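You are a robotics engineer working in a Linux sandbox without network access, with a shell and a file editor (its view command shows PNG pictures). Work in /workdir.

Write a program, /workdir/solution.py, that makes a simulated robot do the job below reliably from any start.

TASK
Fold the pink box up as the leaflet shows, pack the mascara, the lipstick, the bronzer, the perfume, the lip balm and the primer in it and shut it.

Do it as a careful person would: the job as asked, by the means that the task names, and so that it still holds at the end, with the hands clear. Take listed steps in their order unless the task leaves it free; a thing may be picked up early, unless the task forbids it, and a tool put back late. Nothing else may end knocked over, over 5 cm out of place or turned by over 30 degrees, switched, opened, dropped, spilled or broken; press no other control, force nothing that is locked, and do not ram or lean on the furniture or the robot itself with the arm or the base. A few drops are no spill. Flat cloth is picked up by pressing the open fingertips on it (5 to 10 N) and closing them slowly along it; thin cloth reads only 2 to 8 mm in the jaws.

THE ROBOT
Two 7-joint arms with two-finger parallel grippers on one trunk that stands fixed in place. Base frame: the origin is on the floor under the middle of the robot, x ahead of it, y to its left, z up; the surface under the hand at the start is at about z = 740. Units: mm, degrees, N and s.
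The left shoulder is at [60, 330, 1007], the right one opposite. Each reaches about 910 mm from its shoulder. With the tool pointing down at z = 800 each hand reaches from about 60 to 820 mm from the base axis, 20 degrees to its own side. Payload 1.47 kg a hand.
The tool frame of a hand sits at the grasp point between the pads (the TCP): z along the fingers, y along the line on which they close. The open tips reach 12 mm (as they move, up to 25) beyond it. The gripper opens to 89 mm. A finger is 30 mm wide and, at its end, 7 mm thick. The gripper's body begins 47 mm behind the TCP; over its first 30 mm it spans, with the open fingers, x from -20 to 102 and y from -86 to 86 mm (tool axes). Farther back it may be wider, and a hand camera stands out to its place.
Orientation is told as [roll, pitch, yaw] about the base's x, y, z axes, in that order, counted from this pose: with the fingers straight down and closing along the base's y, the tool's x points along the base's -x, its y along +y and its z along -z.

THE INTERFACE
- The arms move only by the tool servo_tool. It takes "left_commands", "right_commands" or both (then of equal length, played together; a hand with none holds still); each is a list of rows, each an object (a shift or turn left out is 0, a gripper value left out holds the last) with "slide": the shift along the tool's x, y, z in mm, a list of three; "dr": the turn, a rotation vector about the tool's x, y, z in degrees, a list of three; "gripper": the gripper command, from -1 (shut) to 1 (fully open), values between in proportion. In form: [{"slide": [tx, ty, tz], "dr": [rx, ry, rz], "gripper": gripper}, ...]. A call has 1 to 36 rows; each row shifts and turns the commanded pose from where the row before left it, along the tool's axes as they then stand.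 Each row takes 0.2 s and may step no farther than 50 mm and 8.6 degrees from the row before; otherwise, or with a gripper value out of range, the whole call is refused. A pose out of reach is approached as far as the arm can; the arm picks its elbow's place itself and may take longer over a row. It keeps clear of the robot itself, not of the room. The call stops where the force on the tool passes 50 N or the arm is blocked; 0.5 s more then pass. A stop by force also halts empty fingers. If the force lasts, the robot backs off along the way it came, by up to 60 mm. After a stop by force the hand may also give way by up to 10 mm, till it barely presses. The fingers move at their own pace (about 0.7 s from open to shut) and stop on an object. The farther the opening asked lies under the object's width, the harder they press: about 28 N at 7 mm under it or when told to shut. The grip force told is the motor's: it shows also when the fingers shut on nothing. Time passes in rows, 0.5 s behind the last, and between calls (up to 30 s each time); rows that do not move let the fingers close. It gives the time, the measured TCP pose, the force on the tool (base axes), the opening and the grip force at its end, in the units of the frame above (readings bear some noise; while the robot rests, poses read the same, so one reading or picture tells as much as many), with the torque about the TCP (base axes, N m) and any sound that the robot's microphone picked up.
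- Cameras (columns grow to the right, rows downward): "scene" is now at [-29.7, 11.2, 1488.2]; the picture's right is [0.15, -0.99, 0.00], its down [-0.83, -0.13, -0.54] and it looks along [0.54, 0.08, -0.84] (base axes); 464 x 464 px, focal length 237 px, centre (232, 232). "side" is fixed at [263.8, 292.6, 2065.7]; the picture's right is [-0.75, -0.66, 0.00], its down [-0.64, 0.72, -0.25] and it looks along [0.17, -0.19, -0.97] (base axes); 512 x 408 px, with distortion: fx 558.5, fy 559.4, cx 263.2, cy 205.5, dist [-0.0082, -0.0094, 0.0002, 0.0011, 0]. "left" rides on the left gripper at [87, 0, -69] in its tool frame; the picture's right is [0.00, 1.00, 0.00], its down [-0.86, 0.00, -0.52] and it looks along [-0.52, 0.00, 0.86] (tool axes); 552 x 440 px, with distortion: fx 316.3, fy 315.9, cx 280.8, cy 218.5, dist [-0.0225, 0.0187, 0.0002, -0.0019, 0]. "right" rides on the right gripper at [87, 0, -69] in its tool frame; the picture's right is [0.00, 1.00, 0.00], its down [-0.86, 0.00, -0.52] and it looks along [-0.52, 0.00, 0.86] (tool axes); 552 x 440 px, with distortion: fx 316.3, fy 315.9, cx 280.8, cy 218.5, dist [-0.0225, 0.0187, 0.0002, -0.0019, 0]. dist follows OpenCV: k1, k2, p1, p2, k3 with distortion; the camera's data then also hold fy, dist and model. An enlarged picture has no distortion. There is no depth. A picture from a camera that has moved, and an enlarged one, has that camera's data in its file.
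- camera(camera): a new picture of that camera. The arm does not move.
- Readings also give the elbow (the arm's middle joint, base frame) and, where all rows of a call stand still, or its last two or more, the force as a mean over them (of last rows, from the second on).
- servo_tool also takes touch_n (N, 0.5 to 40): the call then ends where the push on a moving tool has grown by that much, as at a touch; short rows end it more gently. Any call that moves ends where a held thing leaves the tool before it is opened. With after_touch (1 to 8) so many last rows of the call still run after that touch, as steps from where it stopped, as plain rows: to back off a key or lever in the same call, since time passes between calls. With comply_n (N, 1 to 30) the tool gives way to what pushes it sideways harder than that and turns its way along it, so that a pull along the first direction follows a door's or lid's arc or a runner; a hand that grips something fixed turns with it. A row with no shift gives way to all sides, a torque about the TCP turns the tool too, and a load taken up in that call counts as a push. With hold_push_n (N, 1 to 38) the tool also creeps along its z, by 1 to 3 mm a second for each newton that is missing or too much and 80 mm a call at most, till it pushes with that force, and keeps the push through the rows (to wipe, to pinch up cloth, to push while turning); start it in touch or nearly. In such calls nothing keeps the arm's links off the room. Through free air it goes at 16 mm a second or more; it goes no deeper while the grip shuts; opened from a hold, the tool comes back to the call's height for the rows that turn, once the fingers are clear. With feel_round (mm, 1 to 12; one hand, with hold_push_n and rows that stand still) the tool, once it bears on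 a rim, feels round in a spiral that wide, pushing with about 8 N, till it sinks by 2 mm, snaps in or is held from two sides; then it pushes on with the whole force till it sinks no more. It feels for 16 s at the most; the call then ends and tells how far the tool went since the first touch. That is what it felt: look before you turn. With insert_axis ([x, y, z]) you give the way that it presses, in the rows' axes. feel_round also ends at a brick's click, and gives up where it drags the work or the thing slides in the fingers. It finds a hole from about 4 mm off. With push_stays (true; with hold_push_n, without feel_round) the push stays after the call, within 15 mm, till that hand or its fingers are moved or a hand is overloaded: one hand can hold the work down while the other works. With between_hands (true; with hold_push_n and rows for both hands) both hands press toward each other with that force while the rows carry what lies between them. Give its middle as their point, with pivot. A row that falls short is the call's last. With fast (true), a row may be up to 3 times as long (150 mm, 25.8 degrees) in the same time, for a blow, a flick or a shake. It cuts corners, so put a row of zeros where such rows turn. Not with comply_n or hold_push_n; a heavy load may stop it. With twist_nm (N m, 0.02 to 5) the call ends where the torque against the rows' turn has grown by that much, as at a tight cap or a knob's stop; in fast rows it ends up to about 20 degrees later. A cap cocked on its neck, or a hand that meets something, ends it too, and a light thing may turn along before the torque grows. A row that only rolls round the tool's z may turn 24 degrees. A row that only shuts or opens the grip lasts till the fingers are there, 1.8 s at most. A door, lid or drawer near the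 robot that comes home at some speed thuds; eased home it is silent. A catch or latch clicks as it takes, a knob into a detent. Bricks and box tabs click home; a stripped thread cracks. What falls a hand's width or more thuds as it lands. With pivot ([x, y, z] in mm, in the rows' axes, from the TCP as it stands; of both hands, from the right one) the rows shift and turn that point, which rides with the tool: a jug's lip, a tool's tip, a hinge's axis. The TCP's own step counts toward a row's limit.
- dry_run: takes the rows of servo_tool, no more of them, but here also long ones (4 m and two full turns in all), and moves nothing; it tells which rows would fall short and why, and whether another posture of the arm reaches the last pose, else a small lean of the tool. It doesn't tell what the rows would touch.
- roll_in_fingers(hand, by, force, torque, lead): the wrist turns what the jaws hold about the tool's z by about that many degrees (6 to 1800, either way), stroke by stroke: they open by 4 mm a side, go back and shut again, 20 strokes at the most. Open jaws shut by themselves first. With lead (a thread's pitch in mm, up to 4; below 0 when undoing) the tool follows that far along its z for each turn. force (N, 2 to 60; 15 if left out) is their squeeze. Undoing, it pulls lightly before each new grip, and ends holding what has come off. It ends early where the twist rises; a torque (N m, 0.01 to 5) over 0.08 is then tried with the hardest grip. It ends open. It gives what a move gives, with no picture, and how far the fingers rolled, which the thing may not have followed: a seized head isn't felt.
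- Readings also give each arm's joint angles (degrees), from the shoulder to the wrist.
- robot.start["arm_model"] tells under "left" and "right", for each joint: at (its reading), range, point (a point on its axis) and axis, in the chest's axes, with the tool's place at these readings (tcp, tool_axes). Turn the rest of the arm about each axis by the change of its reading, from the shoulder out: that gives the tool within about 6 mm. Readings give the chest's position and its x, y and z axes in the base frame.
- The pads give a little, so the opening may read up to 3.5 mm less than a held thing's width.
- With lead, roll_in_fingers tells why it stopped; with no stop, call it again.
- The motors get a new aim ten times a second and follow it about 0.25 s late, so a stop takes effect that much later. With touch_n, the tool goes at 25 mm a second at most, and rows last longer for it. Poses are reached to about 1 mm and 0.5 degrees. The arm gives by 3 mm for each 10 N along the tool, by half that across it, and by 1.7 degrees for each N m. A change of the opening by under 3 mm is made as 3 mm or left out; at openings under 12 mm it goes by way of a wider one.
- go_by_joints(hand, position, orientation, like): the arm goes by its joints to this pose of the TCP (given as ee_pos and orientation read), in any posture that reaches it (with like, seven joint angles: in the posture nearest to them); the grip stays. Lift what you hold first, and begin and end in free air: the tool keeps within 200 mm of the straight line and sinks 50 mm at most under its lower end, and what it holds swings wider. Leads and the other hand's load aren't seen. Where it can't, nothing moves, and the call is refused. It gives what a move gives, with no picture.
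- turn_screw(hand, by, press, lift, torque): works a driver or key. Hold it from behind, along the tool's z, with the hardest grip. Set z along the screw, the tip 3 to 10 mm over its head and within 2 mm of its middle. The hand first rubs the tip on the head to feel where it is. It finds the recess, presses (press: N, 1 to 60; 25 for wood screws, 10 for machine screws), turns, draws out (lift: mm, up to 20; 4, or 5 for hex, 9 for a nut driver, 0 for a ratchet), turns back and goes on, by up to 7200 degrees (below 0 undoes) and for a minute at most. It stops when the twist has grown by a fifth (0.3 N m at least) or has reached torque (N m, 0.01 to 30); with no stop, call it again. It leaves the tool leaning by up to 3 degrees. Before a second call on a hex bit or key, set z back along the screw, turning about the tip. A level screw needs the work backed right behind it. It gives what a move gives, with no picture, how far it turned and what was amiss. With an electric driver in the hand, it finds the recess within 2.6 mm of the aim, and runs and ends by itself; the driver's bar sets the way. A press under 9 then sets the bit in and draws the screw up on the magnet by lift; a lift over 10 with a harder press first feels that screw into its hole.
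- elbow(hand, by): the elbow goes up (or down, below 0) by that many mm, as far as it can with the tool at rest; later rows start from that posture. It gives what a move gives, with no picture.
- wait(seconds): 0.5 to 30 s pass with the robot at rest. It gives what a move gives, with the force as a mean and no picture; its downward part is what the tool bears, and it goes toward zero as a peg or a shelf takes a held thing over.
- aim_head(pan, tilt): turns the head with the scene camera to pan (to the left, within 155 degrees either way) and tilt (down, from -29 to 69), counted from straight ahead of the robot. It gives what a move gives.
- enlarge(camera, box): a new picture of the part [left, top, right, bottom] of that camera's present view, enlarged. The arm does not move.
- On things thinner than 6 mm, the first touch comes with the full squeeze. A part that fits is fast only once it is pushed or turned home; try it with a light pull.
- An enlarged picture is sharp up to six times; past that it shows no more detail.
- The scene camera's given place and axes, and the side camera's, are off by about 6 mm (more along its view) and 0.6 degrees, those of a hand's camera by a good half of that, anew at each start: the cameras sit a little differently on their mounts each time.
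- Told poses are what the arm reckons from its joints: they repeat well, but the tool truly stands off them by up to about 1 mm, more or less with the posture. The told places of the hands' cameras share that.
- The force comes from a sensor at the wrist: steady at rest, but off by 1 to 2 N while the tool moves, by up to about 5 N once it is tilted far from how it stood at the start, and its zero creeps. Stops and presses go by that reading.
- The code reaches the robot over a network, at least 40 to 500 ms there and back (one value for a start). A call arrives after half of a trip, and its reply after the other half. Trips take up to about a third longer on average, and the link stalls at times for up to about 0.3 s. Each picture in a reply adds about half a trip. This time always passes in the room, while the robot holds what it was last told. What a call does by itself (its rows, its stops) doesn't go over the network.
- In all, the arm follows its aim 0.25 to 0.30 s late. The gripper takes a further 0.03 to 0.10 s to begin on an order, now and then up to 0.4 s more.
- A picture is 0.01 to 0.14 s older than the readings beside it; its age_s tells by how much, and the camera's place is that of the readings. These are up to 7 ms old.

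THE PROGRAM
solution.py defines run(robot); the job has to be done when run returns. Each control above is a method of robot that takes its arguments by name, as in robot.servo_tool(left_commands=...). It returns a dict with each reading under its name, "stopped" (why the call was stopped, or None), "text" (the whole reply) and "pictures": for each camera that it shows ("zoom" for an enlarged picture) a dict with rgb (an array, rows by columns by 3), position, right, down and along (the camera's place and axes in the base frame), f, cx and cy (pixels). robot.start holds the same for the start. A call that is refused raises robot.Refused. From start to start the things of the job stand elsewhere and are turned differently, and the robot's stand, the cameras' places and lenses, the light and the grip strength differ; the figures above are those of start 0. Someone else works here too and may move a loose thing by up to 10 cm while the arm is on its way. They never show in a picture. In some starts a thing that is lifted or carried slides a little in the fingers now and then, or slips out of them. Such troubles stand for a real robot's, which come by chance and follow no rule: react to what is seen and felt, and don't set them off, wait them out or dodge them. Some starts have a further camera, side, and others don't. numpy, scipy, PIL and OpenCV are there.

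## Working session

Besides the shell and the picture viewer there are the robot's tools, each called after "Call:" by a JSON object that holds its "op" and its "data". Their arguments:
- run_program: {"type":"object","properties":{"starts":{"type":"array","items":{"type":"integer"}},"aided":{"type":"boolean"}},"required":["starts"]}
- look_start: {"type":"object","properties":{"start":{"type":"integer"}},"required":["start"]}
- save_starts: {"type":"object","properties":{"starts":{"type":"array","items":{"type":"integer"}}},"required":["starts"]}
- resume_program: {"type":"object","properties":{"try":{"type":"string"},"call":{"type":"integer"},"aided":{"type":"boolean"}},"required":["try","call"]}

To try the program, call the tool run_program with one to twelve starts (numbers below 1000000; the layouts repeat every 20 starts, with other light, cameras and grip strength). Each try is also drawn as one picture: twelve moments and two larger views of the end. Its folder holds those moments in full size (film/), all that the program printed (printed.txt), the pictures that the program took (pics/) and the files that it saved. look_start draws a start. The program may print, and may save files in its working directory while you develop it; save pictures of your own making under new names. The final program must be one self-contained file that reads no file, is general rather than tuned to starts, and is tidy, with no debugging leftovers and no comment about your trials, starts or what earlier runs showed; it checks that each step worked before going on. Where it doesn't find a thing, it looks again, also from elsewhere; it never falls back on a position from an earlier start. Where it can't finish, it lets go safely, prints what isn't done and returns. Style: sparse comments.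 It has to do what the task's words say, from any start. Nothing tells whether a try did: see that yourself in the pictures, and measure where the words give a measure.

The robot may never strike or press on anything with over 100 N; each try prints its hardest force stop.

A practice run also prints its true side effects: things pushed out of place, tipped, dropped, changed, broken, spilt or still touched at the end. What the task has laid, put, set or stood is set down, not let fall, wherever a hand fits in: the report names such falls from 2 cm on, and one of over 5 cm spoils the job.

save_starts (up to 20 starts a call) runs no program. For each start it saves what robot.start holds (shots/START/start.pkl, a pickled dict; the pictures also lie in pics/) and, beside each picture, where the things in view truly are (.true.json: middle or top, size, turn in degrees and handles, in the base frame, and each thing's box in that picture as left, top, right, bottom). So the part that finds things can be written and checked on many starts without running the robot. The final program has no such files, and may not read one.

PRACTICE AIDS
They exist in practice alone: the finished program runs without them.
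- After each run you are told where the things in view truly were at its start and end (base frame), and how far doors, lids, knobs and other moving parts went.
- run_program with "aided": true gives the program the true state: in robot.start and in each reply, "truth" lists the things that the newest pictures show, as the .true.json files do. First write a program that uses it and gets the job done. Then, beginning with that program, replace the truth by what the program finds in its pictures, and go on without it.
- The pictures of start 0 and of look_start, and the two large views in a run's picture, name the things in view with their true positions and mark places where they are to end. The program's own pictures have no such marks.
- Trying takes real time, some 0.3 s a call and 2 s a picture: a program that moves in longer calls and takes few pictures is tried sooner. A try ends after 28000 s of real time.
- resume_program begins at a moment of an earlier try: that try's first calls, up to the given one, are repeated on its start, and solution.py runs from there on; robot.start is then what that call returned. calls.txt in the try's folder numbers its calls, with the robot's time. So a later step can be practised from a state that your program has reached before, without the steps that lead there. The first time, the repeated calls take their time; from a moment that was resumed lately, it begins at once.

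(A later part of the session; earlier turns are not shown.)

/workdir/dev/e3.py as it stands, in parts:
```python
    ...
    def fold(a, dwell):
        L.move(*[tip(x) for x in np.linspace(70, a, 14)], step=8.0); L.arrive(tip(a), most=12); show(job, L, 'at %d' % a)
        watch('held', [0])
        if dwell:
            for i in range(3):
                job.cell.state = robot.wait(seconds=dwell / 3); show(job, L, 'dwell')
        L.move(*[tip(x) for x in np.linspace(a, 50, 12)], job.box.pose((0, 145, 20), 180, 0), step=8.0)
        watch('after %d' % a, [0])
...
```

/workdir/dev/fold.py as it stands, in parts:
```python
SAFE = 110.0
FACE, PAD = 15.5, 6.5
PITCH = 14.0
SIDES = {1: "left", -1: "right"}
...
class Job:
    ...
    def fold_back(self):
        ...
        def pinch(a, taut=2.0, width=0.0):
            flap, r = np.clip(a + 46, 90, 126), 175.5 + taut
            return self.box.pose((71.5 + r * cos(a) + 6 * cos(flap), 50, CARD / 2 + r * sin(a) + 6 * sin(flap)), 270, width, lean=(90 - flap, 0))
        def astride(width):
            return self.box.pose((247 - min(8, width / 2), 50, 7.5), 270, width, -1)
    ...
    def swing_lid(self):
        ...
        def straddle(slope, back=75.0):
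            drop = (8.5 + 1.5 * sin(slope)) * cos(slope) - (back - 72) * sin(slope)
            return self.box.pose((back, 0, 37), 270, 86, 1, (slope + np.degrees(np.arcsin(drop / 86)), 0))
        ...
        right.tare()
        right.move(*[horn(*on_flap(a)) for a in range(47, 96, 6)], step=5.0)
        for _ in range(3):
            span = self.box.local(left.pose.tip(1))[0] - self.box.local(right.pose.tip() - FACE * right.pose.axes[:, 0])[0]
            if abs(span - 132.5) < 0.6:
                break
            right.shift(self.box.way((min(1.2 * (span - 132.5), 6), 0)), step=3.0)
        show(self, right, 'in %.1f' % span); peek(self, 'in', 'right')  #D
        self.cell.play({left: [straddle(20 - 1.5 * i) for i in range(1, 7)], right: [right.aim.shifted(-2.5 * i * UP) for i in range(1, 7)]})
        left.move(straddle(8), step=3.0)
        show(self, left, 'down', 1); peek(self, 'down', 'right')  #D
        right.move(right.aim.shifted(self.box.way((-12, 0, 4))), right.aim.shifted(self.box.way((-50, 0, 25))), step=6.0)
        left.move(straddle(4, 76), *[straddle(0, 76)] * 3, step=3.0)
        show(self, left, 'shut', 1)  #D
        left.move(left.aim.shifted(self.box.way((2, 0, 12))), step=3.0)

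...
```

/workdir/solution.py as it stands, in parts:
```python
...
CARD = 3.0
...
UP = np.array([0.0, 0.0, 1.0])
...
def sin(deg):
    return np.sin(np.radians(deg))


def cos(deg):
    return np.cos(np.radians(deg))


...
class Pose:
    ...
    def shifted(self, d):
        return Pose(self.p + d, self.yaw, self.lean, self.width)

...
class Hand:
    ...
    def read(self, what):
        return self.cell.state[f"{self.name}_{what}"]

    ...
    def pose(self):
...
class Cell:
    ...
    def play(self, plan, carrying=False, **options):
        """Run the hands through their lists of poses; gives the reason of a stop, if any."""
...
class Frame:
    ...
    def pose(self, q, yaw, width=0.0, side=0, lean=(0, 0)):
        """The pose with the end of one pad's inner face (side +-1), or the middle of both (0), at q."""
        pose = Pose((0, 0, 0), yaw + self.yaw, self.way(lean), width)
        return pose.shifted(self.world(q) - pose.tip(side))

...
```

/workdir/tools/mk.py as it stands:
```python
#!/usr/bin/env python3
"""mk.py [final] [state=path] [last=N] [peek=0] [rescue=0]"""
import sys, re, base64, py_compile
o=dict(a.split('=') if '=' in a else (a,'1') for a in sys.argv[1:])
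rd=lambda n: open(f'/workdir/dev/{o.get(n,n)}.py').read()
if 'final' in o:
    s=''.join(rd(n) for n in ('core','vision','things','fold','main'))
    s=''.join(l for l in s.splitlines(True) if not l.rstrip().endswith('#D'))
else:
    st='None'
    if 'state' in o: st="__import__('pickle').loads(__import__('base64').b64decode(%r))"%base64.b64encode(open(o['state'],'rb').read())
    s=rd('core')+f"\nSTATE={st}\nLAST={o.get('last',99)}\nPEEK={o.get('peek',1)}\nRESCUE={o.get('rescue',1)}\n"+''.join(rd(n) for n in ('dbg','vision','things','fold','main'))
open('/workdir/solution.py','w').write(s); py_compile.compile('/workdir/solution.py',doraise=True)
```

```bash
cd /workdir && for s in 31 34 36 38; do echo == $s; grep -B8 -A22 "FAILED" runs/075_start$s/log.txt | cut -c1-200; done
```

```text
== 31
    bronzer held [-0.  -1.5] 0.69 [405.2 279.5   0. ] err [0.2 0.5 0. ]
    down r [-18.8  64.3  10.3] F [-0.2  0.3  1. ] w 47.9
    bronzer spot 30 0.66 [406.1 280.8   0. ] err [ 0.1 -0.2  0. ]
    placed [-18.5  62. ] [-19  63]
STEP 18 packing the perfume n=343 t=593
    perfume spot 30 0.82 [ 602.8 -191.5   70. ] err [ 0.8  0.5 -1. ]
perfume grip 42.0 23.2
   # stopped in row 16 (right hand): the held thing left the tool; the commanded pose is now the measured one
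FAILED the perfume is not in the fingers n=351
  LOOK n=359 [424.7 218.4   0.2] moved [-0.3 -0.5 -0.2] err [0.7 0.4 0.2] L1593 stray [0, 0, 0] flap=47/? Rside=87/90
    perfume spot 220 0.84 [480.2 -46.5 164. ] err [1.2 0.5 1. ]
    lip balm spot 220 0.84 [ 507.2 -169.5    0. ] err [1.2 1.5 0. ]
    primer spot 220 0.83 [ 447.8 -123.5    0. ] err [-0.2  1.5  0. ]
    perfume spot 30 0.82 [479.2 -46.  164. ] err [0.2 1.  1. ]
perfume grip 42.0 23.1
  LOOK n=374 [424.7 218.6   0.4] moved [0.  0.2 0.1] err [ 0.7  0.6 -0. ] L1248 stray [0, 0, 0] flap=47/?
    perfume held [0. 1.] 0.59 [408.  235.1   0. ] err [0.  1.1 0. ]
    down r [-16.2  15.   10.2] F [-0.1  0.1  1. ] w 42.0
    perfume spot 30 0.75 [408.6 232.4  -2. ] err [-0.4 -1.6 -2. ]
    placed [-16.  14.] [-18  16]
STEP 19 packing the lip balm n=380 t=658
    lip balm spot 30 0.88 [ 506.2 -169.5    0. ] err [0.2 1.5 0. ]
lip balm grip 36.0 27.6
  LOOK n=391 [424.9 218.9   0.2] moved [ 0.2  0.3 -0.2] err [ 0.9 -0.1 -0.2] L1253 stray [0, 0, 0] flap=47/?
    lip balm held [0. 0.] 0.71 [404.8 192.8   0. ] err [-0.2  0.8  0. ]
    down r [-19.9 -26.5   9.5] F [-0.4  0.   0.3] w 36.0
    lip balm spot 30 0.88 [404.9 191.8   0. ] err [-0.1  0.8  0. ]
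    placed [-20. -27.] [-18 -26]
STEP 20 packing the primer n=397 t=688
    primer spot 30 0.87 [ 447.8 -123.5    0. ] err [-0.2  1.5  0. ]
primer grip 33.9 23.0
== 34
lipstick grip 19.9 23.1
  LOOK n=329 [395.5 217.9  -0.1] moved [ 0.5  1.1 -0.3] err [ 0.5 -0.1 -0.1] L1306 stray [0, 0, 24] flap=47/?
    lipstick held [-0.5  2.5] 0.50 [430.6 168.6  90. ] err [-0.4  1.6 -1. ]
    down r [ 36.2 -53.8  11. ] F [-0.3 -0.7  0.8] w 19.9
    lipstick spot 30 0.84 [430.9 164.3  90. ] err [-1.1 -0.7  0. ]
    placed [ 35.5 -53.5] [ 36 -51]
STEP 17 packing the bronzer n=335 t=623
    bronzer spot 30 0.75 [453.2 -98.2   0. ] err [ 1.2 -1.2  0. ]
FAILED the bronzer is not in the fingers n=343
  LOOK n=351 [395.7 218.4  -0. ] moved [0.3 0.5 0.1] err [ 0.7  0.4 -0. ] L1664 stray [0, 0, 0] flap=46/?
    bronzer spot 220 0.72 [550.8 -93.8   0. ] err [ 2.8 -1.8  0. ]
    perfume spot 220 0.83 [ 637.8 -165.8  104. ] err [-0.2  0.2  1. ]
    lip balm spot 220 0.85 [ 546.2 -198.8    0. ] err [1.2 0.2 0. ]
    primer spot 220 0.84 [ 471.8 -190.2    0. ] err [-0.2  0.8  0. ]
    bronzer spot 30 0.75 [549.2 -92.8   0. ] err [ 1.2 -0.8  0. ]
bronzer grip 47.9 25.2
  LOOK n=366 [396.  218.4   0.2] moved [0.2 0.  0.2] err [1.  0.4 0.2] L1072 stray [0, 0, 0] flap=46/?
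    bronzer held [-0.5 -1. ] 0.70 [376.5 280.5   0. ] err [-0.5 -0.5  0. ]
    down r [-17.8  64.6  10.2] F [-0.  -0.2  0.2] w 47.9
    bronzer spot 30 0.65 [377.3 281.4   0. ] err [-0.7 -1.6  0. ]
    placed [-18.5  63. ] [-20  63]
STEP 18 packing the perfume n=372 t=690
    perfume spot 30 0.81 [ 637.2 -165.2  104. ] err [-0.8  0.8  1. ]
perfume grip 42.0 23.0
  LOOK n=383 [395.3 217.9   0.2] moved [-0.6 -0.6 -0. ] err [ 0.3 -0.1  0.2] L1205 stray [0, 0, 0] flap=46/?
    perfume held [0.  0.5] 0.61 [376.2 234.5   2. ] err [ 0.2 -0.5  1. ]
    down r [-18.8  15.1  10.8] F [-0.6 -0.4  0.5] w 42.0
    perfume spot 30 0.77 [376.3 232.3   0. ] err [-0.7 -1.7 -1. ]
    placed [-19.   14.5] [-18  16]
STEP 19 packing the lip balm n=389 t=721
    lip balm spot 30 0.88 [ 544.8 -198.8    0. ] err [-0.2  0.2  0. ]
== 36
perfume grip 42.0 23.2
  LOOK n=373 [396.2 218.   -0.1] moved [-0.3 -0.1 -0.1] err [ 1.2 -0.  -0.1] L1255 stray [0, 0, 0] flap=47/?
    perfume held [-1.5  0.5] 0.62 [376.7 234.2   0. ] err [-0.3 -0.8  0. ]
    down r [-18.6  15.6  10.7] F [ 0.5 -0.1  1. ] w 42.0
    perfume spot 30 0.80 [375.7 232.    2. ] err [-1.3 -3.   2. ]
    placed [-20.5  14. ] [-18  16]
STEP 19 packing the lip balm n=379 t=637
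    lip balm spot 30 0.89 [438.  -93.5   0. ] err [-1.   0.5  0. ]
FAILED the lip balm is not in the fingers n=386
  LOOK n=394 [396.8 218.4  -0.3] moved [ 0.7  0.4 -0.2] err [ 1.8  0.4 -0.3] L1641 stray [0, 0, 0] flap=47/?
    lip balm spot 220 0.87 [ 520. -153.    0.] err [ 1. -1.  0.]
    primer spot 220 0.85 [472.5 -27.5   0. ] err [-0.5  0.5  0. ]
    lip balm spot 30 0.89 [ 518.  -152.5    0. ] err [-1.  -0.5  0. ]
lip balm grip 36.0 22.3
  LOOK n=409 [396.2 218.   -0.4] moved [-0.6 -0.4 -0.1] err [ 1.2 -0.  -0.4] L1298 stray [0, 0, 0] flap=47/?
    lip balm held [-1.   0.5] 0.71 [378.5 194.    0. ] err [-0.5 -0.   0. ]
    down r [-16.6 -24.3  10. ] F [0.2 0.2 0.5] w 36.0
    lip balm spot 30 0.89 [377.1 193.1   0. ] err [-0.9 -0.9  0. ]
    placed [-19. -25.] [-18 -25]
STEP 20 packing the primer n=415 t=695
    primer spot 30 0.86 [472.  -27.5   0. ] err [-1.   0.5  0. ]
primer grip 33.7 22.2
  LOOK n=426 [396.2 218.   -0.4] moved [-0.  0.  0.] err [ 1.2 -0.  -0.4] L1275 stray [0, 0, 0] flap=47/?
    primer held [1. 6.] 0.39 [378.4 158.3   0. ] err [1.4 4.3 0. ]
    down r [-18.1 -65.3   9.8] F [-0.   0.1  1.2] w 33.7
    primer spot 30 0.87 [375.3 153.6   0. ] err [-1.7 -0.4  0. ]
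    placed [-20.5 -64.5] [-18 -65]
STEP 21 checking the contents n=432 t=722
  LOOK n=438 [396.6 218.4  -0.2] moved [0.4 0.4 0.2] err [ 1.6  0.4 -0.2] L1868 stray [0, 0, 0] flap=47/46
    mascara spot 100 0.76 [430.6 260.9  90. ] err [-1.4  2.9  0. ]
    lipstick spot 100 0.77 [431.6 169.4  88. ] err [ 0.6  0.4 -2. ]
== 38
perfume grip 42.4 19.6
  LOOK n=343 [448.5 217.   -1.2] moved [ 0.  -0.3  0. ] err [ 1.5 -0.  -0.1] L1246 stray [0, 0, 0] flap=47/?
    perfume held [ 0.  -0.5] 0.62 [429.2 233.2  -2. ] err [0.2 0.2 0. ]
    down r [-18.9  16.3  10.3] F [ 0.2 -0.1  1.1] w 41.9
    perfume spot 30 0.78 [429.8 231.4  -2. ] err [ 0.8 -1.6 -1. ]
    placed [-19.  14.] [-18  16]
STEP 19 packing the lip balm n=349 t=595
    lip balm spot 30 0.88 [ 519.5 -187.2    0. ] err [ 1.5 -0.2  0. ]
FAILED the lip balm is not in the fingers n=357
  LOOK n=365 [448.7 216.7  -1.3] moved [ 0.2 -0.3 -0.2] err [ 1.7 -0.3 -0.3] L1682 stray [0, 0, 0] flap=47/?
    lip balm spot 220 0.86 [ 593.  -168.8    0. ] err [2.  0.2 0. ]
    primer spot 220 0.86 [ 460.5 -142.2    0. ] err [1.5 0.8 0. ]
    lip balm spot 30 0.88 [ 592.  -168.8    0. ] err [1.  0.2 0. ]
lip balm grip 36.0 19.2
  LOOK n=380 [448.5 216.7  -1.4] moved [-0.2  0.1 -0. ] err [ 1.5 -0.3 -0.3] L1264 stray [0, 0, 0] flap=46/?
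    lip balm held [ 0.5 -0.5] 0.73 [430.8 191.6   0. ] err [0.8 0.6 0. ]
    down r [-16.5 -24.1   9.9] F [-0.2  0.2  0.6] w 36.0
    lip balm spot 30 0.88 [431.9 192.2   0. ] err [0.9 0.2 0. ]
    placed [-16. -25.] [-18 -25]
STEP 20 packing the primer n=386 t=653
    primer spot 30 0.86 [ 459.5 -142.8    0. ] err [0.5 0.2 0. ]
primer grip 33.9 18.1
  LOOK n=397 [448.4 216.9  -1.4] moved [-0.   0.1 -0. ] err [ 1.4 -0.1 -0.3] L1315 stray [0, 0, 0] flap=47/?
    primer held [3.3 6.6] 0.38 [431.6 158.2   0. ] err [3.6 6.2 0. ]
    down r [-18.2 -65.3  10.4] F [ 0.  -0.2  0.3] w 33.9
    primer spot 30 0.89 [428.9 152.3   0. ] err [0.9 0.3 0. ]
    placed [-18. -65.] [-18 -65]
STEP 21 checking the contents n=403 t=681
  LOOK n=409 [448.3 216.7  -1.2] moved [-0.2 -0.2  0.2] err [ 1.3 -0.3 -0.1] L1894 stray [0, 0, 0] flap=46/?
    mascara spot 100 0.78 [486.3 256.7  90. ] err [-0.7  2.7  1. ]
    lipstick spot 100 0.75 [483.8 166.2  88. ] err [0.8 0.2 0. ]
```

View /workdir/pics/leaf.png

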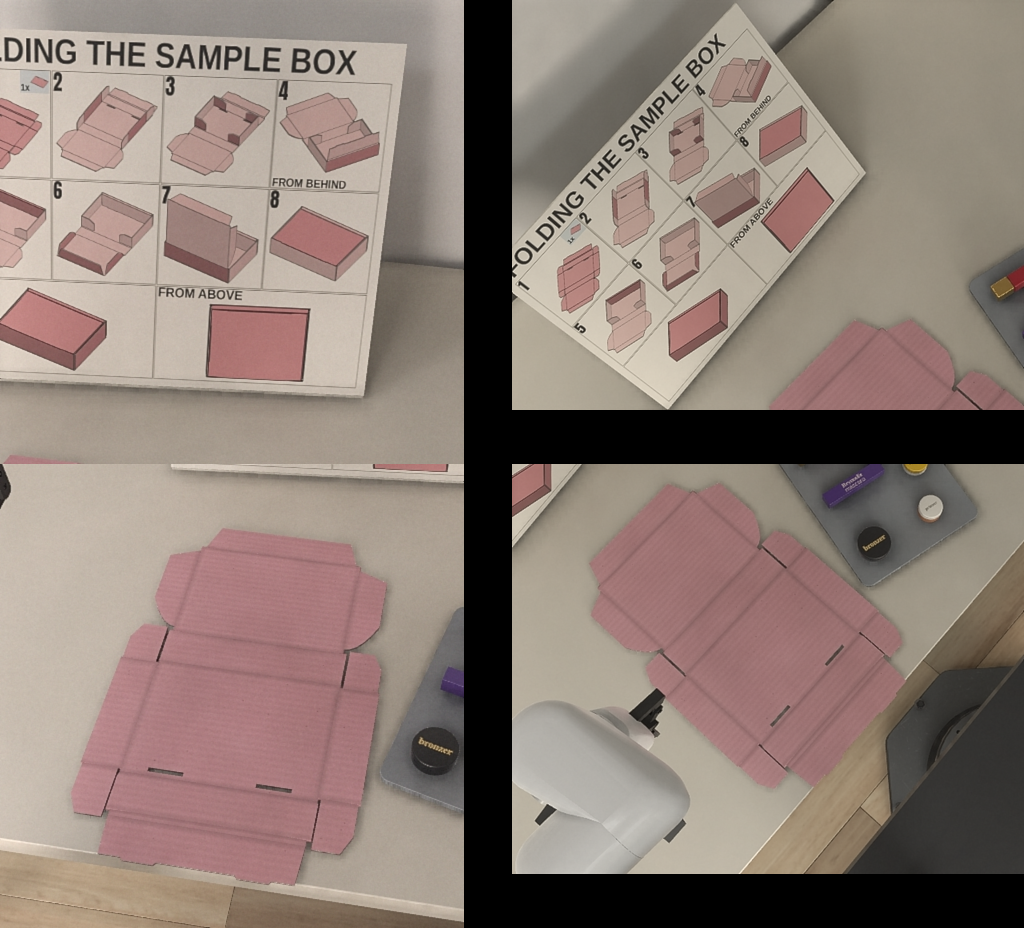

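```bash
cd /workdir && cp dev/fold.py dev_old/fold_075.py && cp dev/core.py dev_old/core_075.py && python3 tools/mk.py final && cp solution.py final_v2.py && wc solution.py && grep -nE "#|log\(|show\(|peek\(|judge|told\(|rivals|STATE|Proxy" solution.py; awk '{ if (length($0) > 140) print FILENAME": "FNR": "length($0) }' solution.py
```

```text
 1276  7715 63815 solution.py
621:    # Looking
686:    # Moving and holding
836:    # Folding
1049:    # Packing
1173:    # Shutting
solution.py: 1023: 145
solution.py: 1232: 141
```

```bash
cd /workdir && python3 - <<'E'
p='dev/fold.py'; s=open(p).read()
a="""            return self.box.pose((71.5 + r * cos(a) + 6 * cos(flap), 50, CARD / 2 + r * sin(a) + 6 * sin(flap)), 270, width, lean=(90 - flap, 0))
"""
b="""            u, z = 71.5 + r * cos(a) + 6 * cos(flap), CARD / 2 + r * sin(a) + 6 * sin(flap)
            return self.box.pose((u, 50, z), 270, width, lean=(90 - flap, 0))
"""
assert a in s; s=s.replace(a,b)
a="""        self.cell.play({left: [straddle(20 - 1.5 * i) for i in range(1, 7)], right: [right.aim.shifted(-2.5 * i * UP) for i in range(1, 7)]})
"""
b="""        self.cell.play({left: [straddle(20 - 1.5 * i) for i in range(1, 7)],
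                        right: [right.aim.shifted(-2.5 * i * UP) for i in range(1, 7)]})
"""
assert a in s; s=s.replace(a,b)
open(p,'w').write(s)
E
python3 tools/mk.py final && python3 - <<'E'
import ast
src=open('/workdir/solution.py').read(); t=ast.parse(src)
for f in ast.walk(t):
    if isinstance(f,ast.FunctionDef):
        st={n.id for n in ast.walk(f) if isinstance(n,ast.Name) and isinstance(n.ctx,ast.Store)}|{a.arg for a in f.args.args}
        ld={n.id for n in ast.walk(f) if isinstance(n,ast.Name) and isinstance(n.ctx,ast.Load)}
        u=st-ld-{'_','self'}
        if u: print('unused in',f.name,u)
        import re
        if len(re.findall(r'\b'+f.name+r'\b',src))<2: print('never called',f.name)
for n in t.body:
    if isinstance(n,ast.Assign):
        for m in ast.walk(n.targets[0]):
            if isinstance(m,ast.Name) and len(re.findall(r'\b'+m.id+r'\b',src))<2: print('const unused',m.id)
E
tail -45 solution.py; head -12 solution.py
```

```text
never called run
                        right: [right.aim.shifted(-2.5 * i * UP) for i in range(1, 7)]})
        left.move(straddle(8), step=3.0)
        right.move(right.aim.shifted(self.box.way((-12, 0, 4))), right.aim.shifted(self.box.way((-50, 0, 25))), step=6.0)
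        left.move(straddle(4, 76), *[straddle(0, 76)] * 3, step=3.0)
        left.move(left.aim.shifted(self.box.way((2, 0, 12))), step=3.0)

    def steps(self):
        return [("finding the box", self.survey), ("laying the blank out", partial(self.bring_home, 7.0)),
                *[(f"the {SIDES[s]} side", partial(self.fold_side, s)) for s in (-1, 1)],
                *[(f"a {SIDES[s]} ear", partial(self.fold_ear, s, end)) for s, end in ((-1, -1), (-1, 1), (1, 1), (1, -1))],
                ("the front wall", self.raise_front), ("the inner wall and its tabs", self.fold_front),
                ("drawing the box near", self.draw_near),
                *[(f"the {SIDES[s]} wing", partial(self.fold_wing, s)) for s in (1, -1)],
                ("the flap", self.fold_flap), ("the back wall", self.fold_back),
                *[(f"packing the {item.name}", partial(self.pack, item)) for item in self.items],
                ("checking the contents", self.count), ("shutting the lid", self.shut)]

    def attempt(self, step, tries=4):
        """Gives the last trouble if the step can't be done."""
        trouble = None
        for _ in range(tries):
            try:
                if trouble:
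                    self.withdraw()
                    if self.home:
                        for hand in self.hands.values():
                            self.stand_by(hand, 0, hand.sign * 270, 190)
                        self.look(self.guesses)
                step()
                return None
            except (Failed, self.cell.robot.Refused) as failure:
                trouble = str(failure)
        return trouble


def run(robot):
    job = Job(robot)
    steps = job.steps()
    for i, (_, step) in enumerate(steps):
        trouble = job.attempt(step)
        if trouble:
            job.attempt(job.withdraw, 1)
            print(f"Not done, as {trouble}: {', '.join(what for what, _ in steps[i:])}.")
            return
    print("The box is folded, packed and shut.")
import re
from functools import partial

import numpy as np
import cv2
from scipy.optimize import least_squares
from scipy.spatial.transform import Rotation

TABLE = 740.0
CARD = 3.0
OPEN = 89.0
R_DOWN = np.diag([-1.0, 1.0, -1.0])
```

```bash
cd /workdir && python3 - <<'E'
p='dev/core.py'; s=open(p).read()
if not s.startswith('"""'):
    s='"""Folds the pink mailer box in the leaflet\'s order, packs the six cosmetics and shuts the lid. Lengths in mm, angles in degrees."""\n'+s
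open(p,'w').write(s)
p='dev/fold.py'; s=open(p).read()
s=s.replace("FACE, PAD = 15.5, 6.5\n","FACE, PAD = 15.5, 6.5  # half the width and half the thickness of the shut fingertips\n")
open(p,'w').write(s)
E
python3 tools/mk.py final && cp solution.py final_v2.py && md5sum solution.py && head -3 solution.py
```

```text
b3bf2730f99a95f095f4d2b2e774be57  solution.py
"""Folds the pink mailer box in the leaflet's order, packs the six cosmetics and shuts the lid. Lengths in mm, angles in degrees."""
import re
from functools import partial
```

Call:
{"op": "run_program", "data": {"starts": [140,241,342,443,544,645,746,847,948,1049,1152,1259]}}

```text
start 140: the program ran to its end; ended at 731 s after 444 calls; force stops 0; side effects: none; picture: runs/076_start140/film.png
truly, at the start (base frame, mm): pink box middle [430.0, 180.0, 741.0], turned -91.0 degrees; mascara middle [505.0, -78.0, 757.0], turned -105.0 degrees; pink box inside top [431.0, 180.0, 743.0], turned -91.0 degrees; lipstick middle [582.0, -86.0, 758.0], turned -105.0 degrees; bronzer middle [425.0, -30.0, 757.0], turned -105.0 degrees; perfume middle [558.0, -177.0, 761.0], turned -105.0 degrees; lip balm middle [460.0, -163.0, 758.0], turned -105.0 degrees; primer middle [398.0, -122.0, 760.0], turned -105.0 degrees; pink box back wall middle [523.0, 179.0, 741.0], turned to -0.0 degrees (shut 90.0, open 0.0); pink box front wall middle [336.0, 181.0, 741.0], turned to -0.0 degrees (shut 90.0, open 0.0); pink box right side middle [428.0, 57.0, 741.0], turned to 0.0 degrees (shut 90.0, open 0.0); pink box wall top middle [311.0, 181.0, 741.0], turned to -0.0 degrees (shut 90.0, open 0.0); pink box left side middle [431.0, 303.0, 741.0], turned to 0.0 degrees (shut 90.0, open 0.0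); pink box right back ear middle [521.0, 56.0, 741.0], turned to 0.0 degrees (shut 90.0, open 0.0); pink box inner wall middle [287.0, 181.0, 741.0], turned to -0.0 degrees (shut 90.0, open 0.0); pink box right front ear middle [333.0, 58.0, 741.0], turned to 0.0 degrees (shut 90.0, open 0.0)
truly, at the end (base frame, mm): pink box middle [392.0, 218.0, 741.0], turned -89.0 degrees; mascara middle [430.0, 259.0, 752.0], turned -90.0 degrees; lipstick middle [429.0, 169.0, 753.0], turned -90.0 degrees; bronzer middle [373.0, 282.0, 752.0], turned -64.0 degrees; perfume middle [373.0, 234.0, 756.0], turned 1.0 degrees; lip balm middle [373.0, 192.0, 753.0], turned -64.0 degrees; primer middle [374.0, 153.0, 755.0], turned -63.0 degrees; pink box right lid wing middle [398.0, 121.0, 769.0], turned to 89.2 degrees (shut 90.0, open 0.0); pink box left lid wing middle [395.0, 316.0, 769.0], turned to 88.5 degrees (shut 90.0, open 0.0); pink box right side middle [393.0, 117.0, 763.0], turned to 90.1 degrees (shut 90.0, open 0.0); pink box left side middle [391.0, 320.0, 763.0], turned to 89.0 degrees (shut 90.0, open 0.0); pink box right back ear middle [462.0, 142.0, 763.0], turned to 89.3 degrees (shut 90.0, open 0.0); pink box left back ear middle [460.0, 296.0, 763.0], turned to 89.3 degrees (shut 90.0, open 0.0); pink box right front ear middle [325.0, 143.0, 763.0], turned to 89.5 degrees (shut 90.0, open 0.0); pink box left front ear middle [323.0, 292.0, 763.0], turned to 89.5 degrees (shut 90.0, open 0.0); small work board middle [486.0, -104.0, 744.0], turned -105.0 degrees
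truly, parts that move: pink box back wall turns from 90 (shut) to 0 (open) degrees: -0 at the start, -0.1 to 90.6 on the way, 87 at the end; pink box front wall turns from 90 (shut) to 0 (open) degrees: -0 at the start, -0 to 90.6 on the way, 89.3 at the end; pink box right side turns from 90 (shut) to 0 (open) degrees: 0 at the start, 0 to 141.3 on the way, 90.1 at the end; pink box wall top turns from 90 (shut) to 0 (open) degrees: -0 at the start, -0 to 86.1 on the way, 86 at the end; pink box left side turns from 90 (shut) to 0 (open) degrees: 0 at the start, 0 to 140.5 on the way, 89 at the end; pink box right back ear turns from 90 (shut) to 0 (open) degrees: 0 at the start, -13 to 172 on the way, 89.3 at the end; pink box inner wall turns from 90 (shut) to 0 (open) degrees: -0 at the start, -1.5 to 111.5 on the way, 93 at the end; pink box right front ear turns from 90 (shut) to 0 (open) degrees: 0 at the start, -13 to 172 on the way, 89.5 at the end
The box is folded, packed and shut.

start 241: the program ran to its end; ended at 825 s after 439 calls; force stops 0; side effects: none; picture: runs/076_start241/film.png
truly, at the start (base frame, mm): pink box middle [435.0, 164.0, 741.0], turned -92.0 degrees; mascara middle [497.0, -62.0, 757.0], turned -90.0 degrees; pink box inside top [436.0, 164.0, 743.0], turned -92.0 degrees; lipstick middle [573.0, -50.0, 758.0], turned -90.0 degrees; bronzer middle [407.0, -35.0, 757.0], turned -90.0 degrees; perfume middle [572.0, -144.0, 761.0], turned -90.0 degrees; lip balm middle [474.0, -155.0, 758.0], turned -90.0 degrees; primer middle [404.0, -131.0, 760.0], turned -90.0 degrees; pink box front wall middle [341.0, 168.0, 741.0], turned to -0.0 degrees (shut 90.0, open 0.0); pink box right front ear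 middle [334.0, 46.0, 741.0], turned to -0.0 degrees (shut 90.0, open 0.0); pink box wall top middle [317.0, 169.0, 741.0], turned to -0.0 degrees (shut 90.0, open 0.0); pink box right side middle [429.0, 41.0, 741.0], turned to 0.0 degrees (shut 90.0, open 0.0); pink box inner wall middle [292.0, 170.0, 741.0], turned to 0.0 degrees (shut 90.0, open 0.0); small work board middle [484.0, -91.0, 744.0], turned -90.0 degrees; pink box back wall middle [528.0, 161.0, 741.0], turned to -0.0 degrees (shut 90.0, open 0.0); pink box right back ear middle [522.0, 38.0, 741.0], turned to 0.0 degrees (shut 90.0, open 0.0)
truly, at the end (base frame, mm): pink box middle [396.0, 221.0, 741.0], turned -90.0 degrees; mascara middle [432.0, 259.0, 752.0], turned -89.0 degrees; lipstick middle [433.0, 169.0, 753.0], turned -90.0 degrees; bronzer middle [377.0, 284.0, 752.0], turned -50.0 degrees; perfume middle [382.0, 238.0, 756.0], turned 0.0 degrees; lip balm middle [381.0, 195.0, 753.0], turned -61.0 degrees; primer middle [378.0, 156.0, 755.0], turned -50.0 degrees; pink box left lid wing middle [400.0, 318.0, 769.0], turned to 89.2 degrees (shut 90.0, open 0.0); pink box right lid wing middle [400.0, 124.0, 769.0], turned to 90.5 degrees (shut 90.0, open 0.0); pink box left side middle [396.0, 322.0, 763.0], turned to 89.0 degrees (shut 90.0, open 0.0); pink box right side middle [396.0, 119.0, 763.0], turned to 90.2 degrees (shut 90.0, open 0.0); pink box left back ear middle [464.0, 298.0, 763.0], turned to 89.3 degrees (shut 90.0, open 0.0); pink box right back ear middle [465.0, 144.0, 763.0], turned to 89.3 degrees (shut 90.0, open 0.0); pink box left front ear middle [327.0, 295.0, 763.0], turned to 89.5 degrees (shut 90.0, open 0.0); pink box right front ear middle [328.0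, 146.0, 763.0], turned to 89.5 degrees (shut 90.0, open 0.0); small work board middle [484.0, -91.0, 744.0], turned -90.0 degrees
truly, parts that move: pink box front wall turns from 90 (shut) to 0 (open) degrees: -0 at the start, -0 to 90.7 on the way, 89.3 at the end; pink box right front ear turns from 90 (shut) to 0 (open) degrees: -0 at the start, -15.3 to 172 on the way, 89.5 at the end; pink box wall top turns from 90 (shut) to 0 (open) degrees: -0 at the start, -0 to 87.6 on the way, 87.5 at the end; pink box right side turns from 90 (shut) to 0 (open) degrees: 0 at the start, 0 to 142.3 on the way, 90.2 at the end; pink box inner wall turns from 90 (shut) to 0 (open) degrees: 0 at the start, -1.4 to 111.8 on the way, 91.5 at the end; pink box back wall turns from 90 (shut) to 0 (open) degrees: -0 at the start, -0.1 to 90.6 on the way, 87 at the end; pink box right back ear turns from 90 (shut) to 0 (open) degrees: 0 at the start, -15.3 to 172 on the way, 89.3 at the end; pink box lid turns from 90 (shut) to 0 (open) degrees: 0 at the start, 0 to 92.5 on the way, 92.5 at the end
The box is folded, packed and shut.

start 342: the program ran to its end; ended at 786 s after 466 calls; force stops 0; side effects: none; picture: runs/076_start342/film.png
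truly, at the start (base frame, mm): pink box middle [483.0, 103.0, 741.0], turned -93.0 degrees; mascara middle [555.0, -119.0, 757.0], turned -87.0 degrees; pink box inside top [484.0, 103.0, 743.0], turned -93.0 degrees; lipstick middle [630.0, -104.0, 758.0], turned -87.0 degrees; bronzer middle [464.0, -98.0, 757.0], turned -87.0 degrees; perfume middle [635.0, -198.0, 761.0], turned -87.0 degrees; lip balm middle [537.0, -214.0, 758.0], turned -87.0 degrees; primer middle [466.0, -194.0, 760.0], turned -87.0 degrees; pink box front wall middle [390.0, 108.0, 741.0], turned to -0.0 degrees (shut 90.0, open 0.0); pink box wall top middle [365.0, 109.0, 741.0], turned to -0.0 degrees (shut 90.0, open 0.0); pink box right front ear middle [381.0, -15.0, 741.0], turned to -0.0 degrees (shut 90.0, open 0.0); pink box inner wall middle [340.0, 111.0, 741.0], turned to -0.0 degrees (shut 90.0, open 0.0); pink box right side middle [476.0, -20.0, 741.0], turned to 0.0 degrees (shut 90.0, open 0.0); small work board middle [544.0, -150.0, 744.0], turned -87.0 degrees; pink box left front ear middle [394.0, 231.0, 741.0], turned to -0.0 degrees (shut 90.0, open 0.0); pink box back wall middle [576.0, 98.0, 741.0], turned to -0.0 degrees (shut 90.0, open 0.0)
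truly, at the end (base frame, mm): pink box middle [395.0, 218.0, 741.0], turned -90.0 degrees; mascara middle [432.0, 259.0, 752.0], turned -90.0 degrees; pink box inside top [397.0, 218.0, 743.0], turned -90.0 degrees; lipstick middle [432.0, 168.0, 753.0], turned -90.0 degrees; bronzer middle [377.0, 283.0, 752.0], turned -47.0 degrees; perfume middle [377.0, 236.0, 756.0], turned 0.0 degrees; lip balm middle [377.0, 192.0, 753.0], turned -27.0 degrees; primer middle [379.0, 153.0, 755.0], turned -47.0 degrees; pink box right lid wing middle [400.0, 121.0, 768.0], turned to 88.2 degrees (shut 90.0, open 0.0); pink box right side middle [396.0, 117.0, 763.0], turned to 90.0 degrees (shut 90.0, open 0.0); pink box left lid wing middle [399.0, 316.0, 768.0], turned to 89.0 degrees (shut 90.0, open 0.0); pink box left side middle [395.0, 320.0, 763.0], turned to 89.1 degrees (shut 90.0, open 0.0); pink box right back ear middle [464.0, 142.0, 763.0], turned to 89.3 degrees (shut 90.0, open 0.0); pink box left back ear middle [464.0, 296.0, 763.0], turned to 89.3 degrees (shut 90.0, open 0.0); pink box right front ear middle [327.0, 144.0, 763.0], turned to 89.5 degrees (shut 90.0, open 0.0); pink box left front ear middle [327.0, 293.0, 763.0], turned to 89.5 degrees (shut 90.0, open 0.0)
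truly, parts that move: pink box front wall turns from 90 (shut) to 0 (open) degrees: -0 at the start, -0 to 90.7 on the way, 89.3 at the end; pink box wall top turns from 90 (shut) to 0 (open) degrees: -0 at the start, -4.2 to 88.5 on the way, 88.4 at the end; pink box right front ear turns from 90 (shut) to 0 (open) degrees: -0 at the start, -12.7 to 172 on the way, 89.5 at the end; pink box inner wall turns from 90 (shut) to 0 (open) degrees: -0 at the start, -5.4 to 110.9 on the way, 90.7 at the end; pink box right side turns from 90 (shut) to 0 (open) degrees: 0 at the start, 0 to 141.1 on the way, 90 at the end; pink box left front ear turns from 90 (shut) to 0 (open) degrees: -0 at the start, -13.9 to 172 on the way, 89.5 at the end; pink box back wall turns from 90 (shut) to 0 (open) degrees: -0 at the start, -0.1 to 90.6 on the way, 87 at the end; pink box lid turns from 90 (shut) to 0 (open) degrees: 0 at the start, 0 to 93 on the way, 93 at the end
The box is folded, packed and shut.

start 443: the program ran to its end; ended at 862 s after 453 calls; force stops 0; side effects: none; picture: runs/076_start443/film.png
truly, at the start (base frame, mm): pink box middle [484.0, 175.0, 741.0], turned -80.0 degrees; mascara middle [471.0, -51.0, 757.0], turned -84.0 degrees; pink box inside top [485.0, 175.0, 743.0], turned -80.0 degrees; lipstick middle [546.0, -32.0, 758.0], turned -84.0 degrees; bronzer middle [379.0, -34.0, 757.0], turned -84.0 degrees; perfume middle [555.0, -125.0, 761.0], turned -84.0 degrees; lip balm middle [458.0, -147.0, 758.0], turned -84.0 degrees; primer middle [386.0, -130.0, 760.0], turned -84.0 degrees; pink box back wall middle [576.0, 190.0, 741.0], turned to -0.0 degrees (shut 90.0, open 0.0); pink box left side middle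 [463.0, 296.0, 741.0], turned to 0.0 degrees (shut 90.0, open 0.0); pink box front wall middle [392.0, 159.0, 741.0], turned to -0.0 degrees (shut 90.0, open 0.0); pink box left back ear middle [555.0, 311.0, 741.0], turned to 0.0 degrees (shut 90.0, open 0.0); pink box wall top middle [367.0, 155.0, 741.0], turned to -0.0 degrees (shut 90.0, open 0.0); pink box right side middle [504.0, 53.0, 741.0], turned to 0.0 degrees (shut 90.0, open 0.0); pink box left front ear middle [369.0, 280.0, 741.0], turned to -0.0 degrees (shut 90.0, open 0.0); pink box inner wall middle [343.0, 151.0, 741.0], turned to 0.0 degrees (shut 90.0, open 0.0)
truly, at the end (base frame, mm): pink box middle [396.0, 218.0, 741.0], turned -90.0 degrees; mascara middle [433.0, 256.0, 752.0], turned -89.0 degrees; pink box inside top [398.0, 218.0, 743.0], turned -90.0 degrees; lipstick middle [434.0, 167.0, 753.0], turned -90.0 degrees; bronzer middle [377.0, 282.0, 752.0], turned -44.0 degrees; perfume middle [380.0, 234.0, 756.0], turned 0.0 degrees; lip balm middle [379.0, 191.0, 753.0], turned -34.0 degrees; primer middle [380.0, 152.0, 755.0], turned -44.0 degrees; pink box right lid wing middle [401.0, 121.0, 769.0], turned to 90.4 degrees (shut 90.0, open 0.0); pink box right side middle [397.0, 117.0, 763.0], turned to 90.4 degrees (shut 90.0, open 0.0); pink box left lid wing middle [400.0, 315.0, 769.0], turned to 89.8 degrees (shut 90.0, open 0.0); pink box left side middle [395.0, 320.0, 763.0], turned to 89.0 degrees (shut 90.0, open 0.0); small work board middle [462.0, -82.0, 744.0], turned -84.0 degrees; pink box right back ear middle [465.0, 142.0, 763.0], turned to 89.4 degrees (shut 90.0, open 0.0); pink box right front ear middle [328.0, 143.0, 763.0], turned to 89.5 degrees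 (shut 90.0, open 0.0); pink box left front ear middle [327.0, 292.0, 763.0], turned to 89.5 degrees (shut 90.0, open 0.0)
truly, parts that move: pink box back wall turns from 90 (shut) to 0 (open) degrees: -0 at the start, -0.1 to 90.6 on the way, 87 at the end; pink box left side turns from 90 (shut) to 0 (open) degrees: 0 at the start, 0 to 139.9 on the way, 89 at the end; pink box front wall turns from 90 (shut) to 0 (open) degrees: -0 at the start, -0 to 90.7 on the way, 89.3 at the end; pink box left back ear turns from 90 (shut) to 0 (open) degrees: 0 at the start, -10 to 172 on the way, 89.4 at the end; pink box wall top turns from 90 (shut) to 0 (open) degrees: -0 at the start, -0 to 86.5 on the way, 86.4 at the end; pink box right side turns from 90 (shut) to 0 (open) degrees: 0 at the start, 0 to 141.4 on the way, 90.4 at the end; pink box left front ear turns from 90 (shut) to 0 (open) degrees: -0 at the start, -10.1 to 172 on the way, 89.5 at the end; pink box inner wall turns from 90 (shut) to 0 (open) degrees: 0 at the start, -1.4 to 111.8 on the way, 92.7 at the end
The box is folded, packed and shut.

start 544: the program ran to its end; ended at 761 s after 423 calls; force stops 0; side effects: none; picture: runs/076_start544/film.png
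truly, at the start (base frame, mm): pink box middle [521.0, 93.0, 741.0], turned -107.0 degrees; mascara middle [497.0, -135.0, 757.0], turned -95.0 degrees; pink box inside top [523.0, 93.0, 743.0], turned -107.0 degrees; lipstick middle [573.0, -130.0, 758.0], turned -95.0 degrees; bronzer middle [409.0, -101.0, 757.0], turned -95.0 degrees; perfume middle [565.0, -224.0, 761.0], turned -95.0 degrees; lip balm middle [466.0, -227.0, 758.0], turned -95.0 degrees; primer middle [398.0, -196.0, 760.0], turned -95.0 degrees; pink box front wall middle [432.0, 121.0, 741.0], turned to -0.0 degrees (shut 90.0, open 0.0); pink box wall top middle [409.0, 128.0, 741.0], turned to -0.0 degrees (shut 90.0, open 0.0); pink box inner wall middle [385.0, 135.0, 741.0], turned to 0.0 degrees (shut 90.0, open 0.0); pink box right front ear middle [394.0, 4.0, 741.0], turned to -0.0 degrees (shut 90.0, open 0.0); pink box left front ear middle [466.0, 239.0, 741.0], turned to -0.0 degrees (shut 90.0, open 0.0); pink box right side middle [485.0, -24.0, 741.0], turned to 0.0 degrees (shut 90.0, open 0.0); pink box left side middle [558.0, 211.0, 741.0], turned to 0.0 degrees (shut 90.0, open 0.0); pink box back wall middle [611.0, 66.0, 741.0], turned to -0.0 degrees (shut 90.0, open 0.0)
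truly, at the end (base frame, mm): pink box middle [413.0, 219.0, 741.0], turned -89.0 degrees; mascara middle [450.0, 259.0, 752.0], turned -90.0 degrees; pink box inside top [415.0, 219.0, 743.0], turned -89.0 degrees; lipstick middle [451.0, 168.0, 753.0], turned -90.0 degrees; bronzer middle [393.0, 284.0, 752.0], turned -55.0 degrees; perfume middle [395.0, 236.0, 756.0], turned 1.0 degrees; lip balm middle [394.0, 192.0, 753.0], turned -55.0 degrees; primer middle [397.0, 152.0, 755.0], turned -55.0 degrees; pink box right lid wing middle [418.0, 123.0, 769.0], turned to 90.0 degrees (shut 90.0, open 0.0); pink box right side middle [414.0, 118.0, 763.0], turned to 90.4 degrees (shut 90.0, open 0.0); pink box left lid wing middle [416.0, 317.0, 769.0], turned to 89.2 degrees (shut 90.0, open 0.0); pink box left side middle [412.0, 321.0, 763.0], turned to 89.1 degrees (shut 90.0, open 0.0); pink box right back ear middle [482.0, 143.0, 763.0], turned to 89.4 degrees (shut 90.0, open 0.0); pink box left back ear middle [481.0, 298.0, 763.0], turned to 89.3 degrees (shut 90.0, open 0.0); pink box right front ear middle [345.0, 144.0, 763.0], turned to 89.5 degrees (shut 90.0, open 0.0); pink box left front ear middle [344.0, 293.0, 763.0], turned to 89.5 degrees (shut 90.0, open 0.0)
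truly, parts that move: pink box front wall turns from 90 (shut) to 0 (open) degrees: -0 at the start, -0 to 90.7 on the way, 89.3 at the end; pink box wall top turns from 90 (shut) to 0 (open) degrees: -0 at the start, -3.7 to 89.7 on the way, 89.6 at the end; pink box inner wall turns from 90 (shut) to 0 (open) degrees: 0 at the start, -4.7 to 111.5 on the way, 89.4 at the end; pink box right front ear turns from 90 (shut) to 0 (open) degrees: -0 at the start, -11.4 to 172 on the way, 89.5 at the end; pink box left front ear turns from 90 (shut) to 0 (open) degrees: -0 at the start, -11.8 to 172 on the way, 89.5 at the end; pink box right side turns from 90 (shut) to 0 (open) degrees: 0 at the start, 0 to 140.6 on the way, 90.4 at the end; pink box left side turns from 90 (shut) to 0 (open) degrees: 0 at the start, 0 to 140.7 on the way, 89.1 at the end; pink box back wall turns from 90 (shut) to 0 (open) degrees: -0 at the start, -0.1 to 90.6 on the way, 87 at the end
The box is folded, packed and shut.

start 645: the program ran to its end; ended at 981 s after 463 calls; force stops 0; side effects: none; picture: runs/076_start645/film.png
truly, at the start (base frame, mm): pink box middle [494.0, 175.0, 741.0], turned -73.0 degrees; mascara middle [503.0, -167.0, 757.0], turned 124.0 degrees; pink box inside top [496.0, 175.0, 743.0], turned -73.0 degrees; lipstick middle [447.0, -220.0, 758.0], turned 124.0 degrees; bronzer middle [592.0, -138.0, 757.0], turned 124.0 degrees; perfume middle [394.0, -142.0, 761.0], turned 124.0 degrees; lip balm middle [468.0, -77.0, 758.0], turned 124.0 degrees; primer middle [539.0, -57.0, 760.0], turned 124.0 degrees; pink box front wall middle [405.0, 147.0, 741.0], turned to -0.0 degrees (shut 90.0, open 0.0); pink box wall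 top middle [381.0, 139.0, 741.0], turned to -0.0 degrees (shut 90.0, open 0.0); pink box right front ear middle [440.0, 29.0, 741.0], turned to -0.0 degrees (shut 90.0, open 0.0); pink box inner wall middle [358.0, 132.0, 741.0], turned to 0.0 degrees (shut 90.0, open 0.0); pink box right side middle [531.0, 57.0, 741.0], turned to 0.0 degrees (shut 90.0, open 0.0); small work board middle [496.0, -136.0, 744.0], turned 124.0 degrees; pink box back wall middle [583.0, 203.0, 741.0], turned to -0.0 degrees (shut 90.0, open 0.0); pink box right back ear middle [619.0, 85.0, 741.0], turned to 0.0 degrees (shut 90.0, open 0.0)
truly, at the end (base frame, mm): pink box middle [394.0, 217.0, 741.0], turned -90.0 degrees; mascara middle [431.0, 258.0, 752.0], turned -90.0 degrees; pink box inside top [395.0, 217.0, 743.0], turned -90.0 degrees; lipstick middle [432.0, 166.0, 753.0], turned -90.0 degrees; bronzer middle [378.0, 282.0, 752.0], turned 164.0 degrees; perfume middle [374.0, 233.0, 756.0], turned -179.0 degrees; lip balm middle [376.0, 193.0, 753.0], turned 139.0 degrees; primer middle [376.0, 154.0, 755.0], turned 164.0 degrees; pink box right lid wing middle [399.0, 120.0, 768.0], turned to 90.7 degrees (shut 90.0, open 0.0); pink box right side middle [394.0, 116.0, 763.0], turned to 90.2 degrees (shut 90.0, open 0.0); pink box left lid wing middle [397.0, 314.0, 768.0], turned to 90.0 degrees (shut 90.0, open 0.0); pink box left side middle [393.0, 319.0, 763.0], turned to 89.1 degrees (shut 90.0, open 0.0); pink box right back ear middle [463.0, 140.0, 763.0], turned to 89.3 degrees (shut 90.0, open 0.0); pink box left back ear middle [462.0, 295.0, 763.0], turned to 89.3 degrees (shut 90.0, open 0.0); pink box right front ear middle [326.0, 142.0, 763.0], turned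 to 89.5 degrees (shut 90.0, open 0.0); pink box left front ear middle [325.0, 291.0, 763.0], turned to 89.5 degrees (shut 90.0, open 0.0)
truly, parts that move: pink box front wall turns from 90 (shut) to 0 (open) degrees: -0 at the start, -0 to 90.7 on the way, 89.3 at the end; pink box wall top turns from 90 (shut) to 0 (open) degrees: -0 at the start, -0 to 98.4 on the way, 89.3 at the end; pink box right front ear turns from 90 (shut) to 0 (open) degrees: -0 at the start, -11.1 to 172 on the way, 89.5 at the end; pink box inner wall turns from 90 (shut) to 0 (open) degrees: 0 at the start, -1.5 to 108.9 on the way, 89.7 at the end; pink box right side turns from 90 (shut) to 0 (open) degrees: 0 at the start, 0 to 140.3 on the way, 90.2 at the end; pink box back wall turns from 90 (shut) to 0 (open) degrees: -0 at the start, -0.1 to 90.6 on the way, 87 at the end; pink box right back ear turns from 90 (shut) to 0 (open) degrees: 0 at the start, -11.1 to 172 on the way, 89.3 at the end; pink box lid turns from 90 (shut) to 0 (open) degrees: 0 at the start, 0 to 93 on the way, 93 at the end
The box is folded, packed and shut.

start 746: the program ran to its end; ended at 775 s after 451 calls; force stops 0; side effects: none; picture: runs/076_start746/film.png
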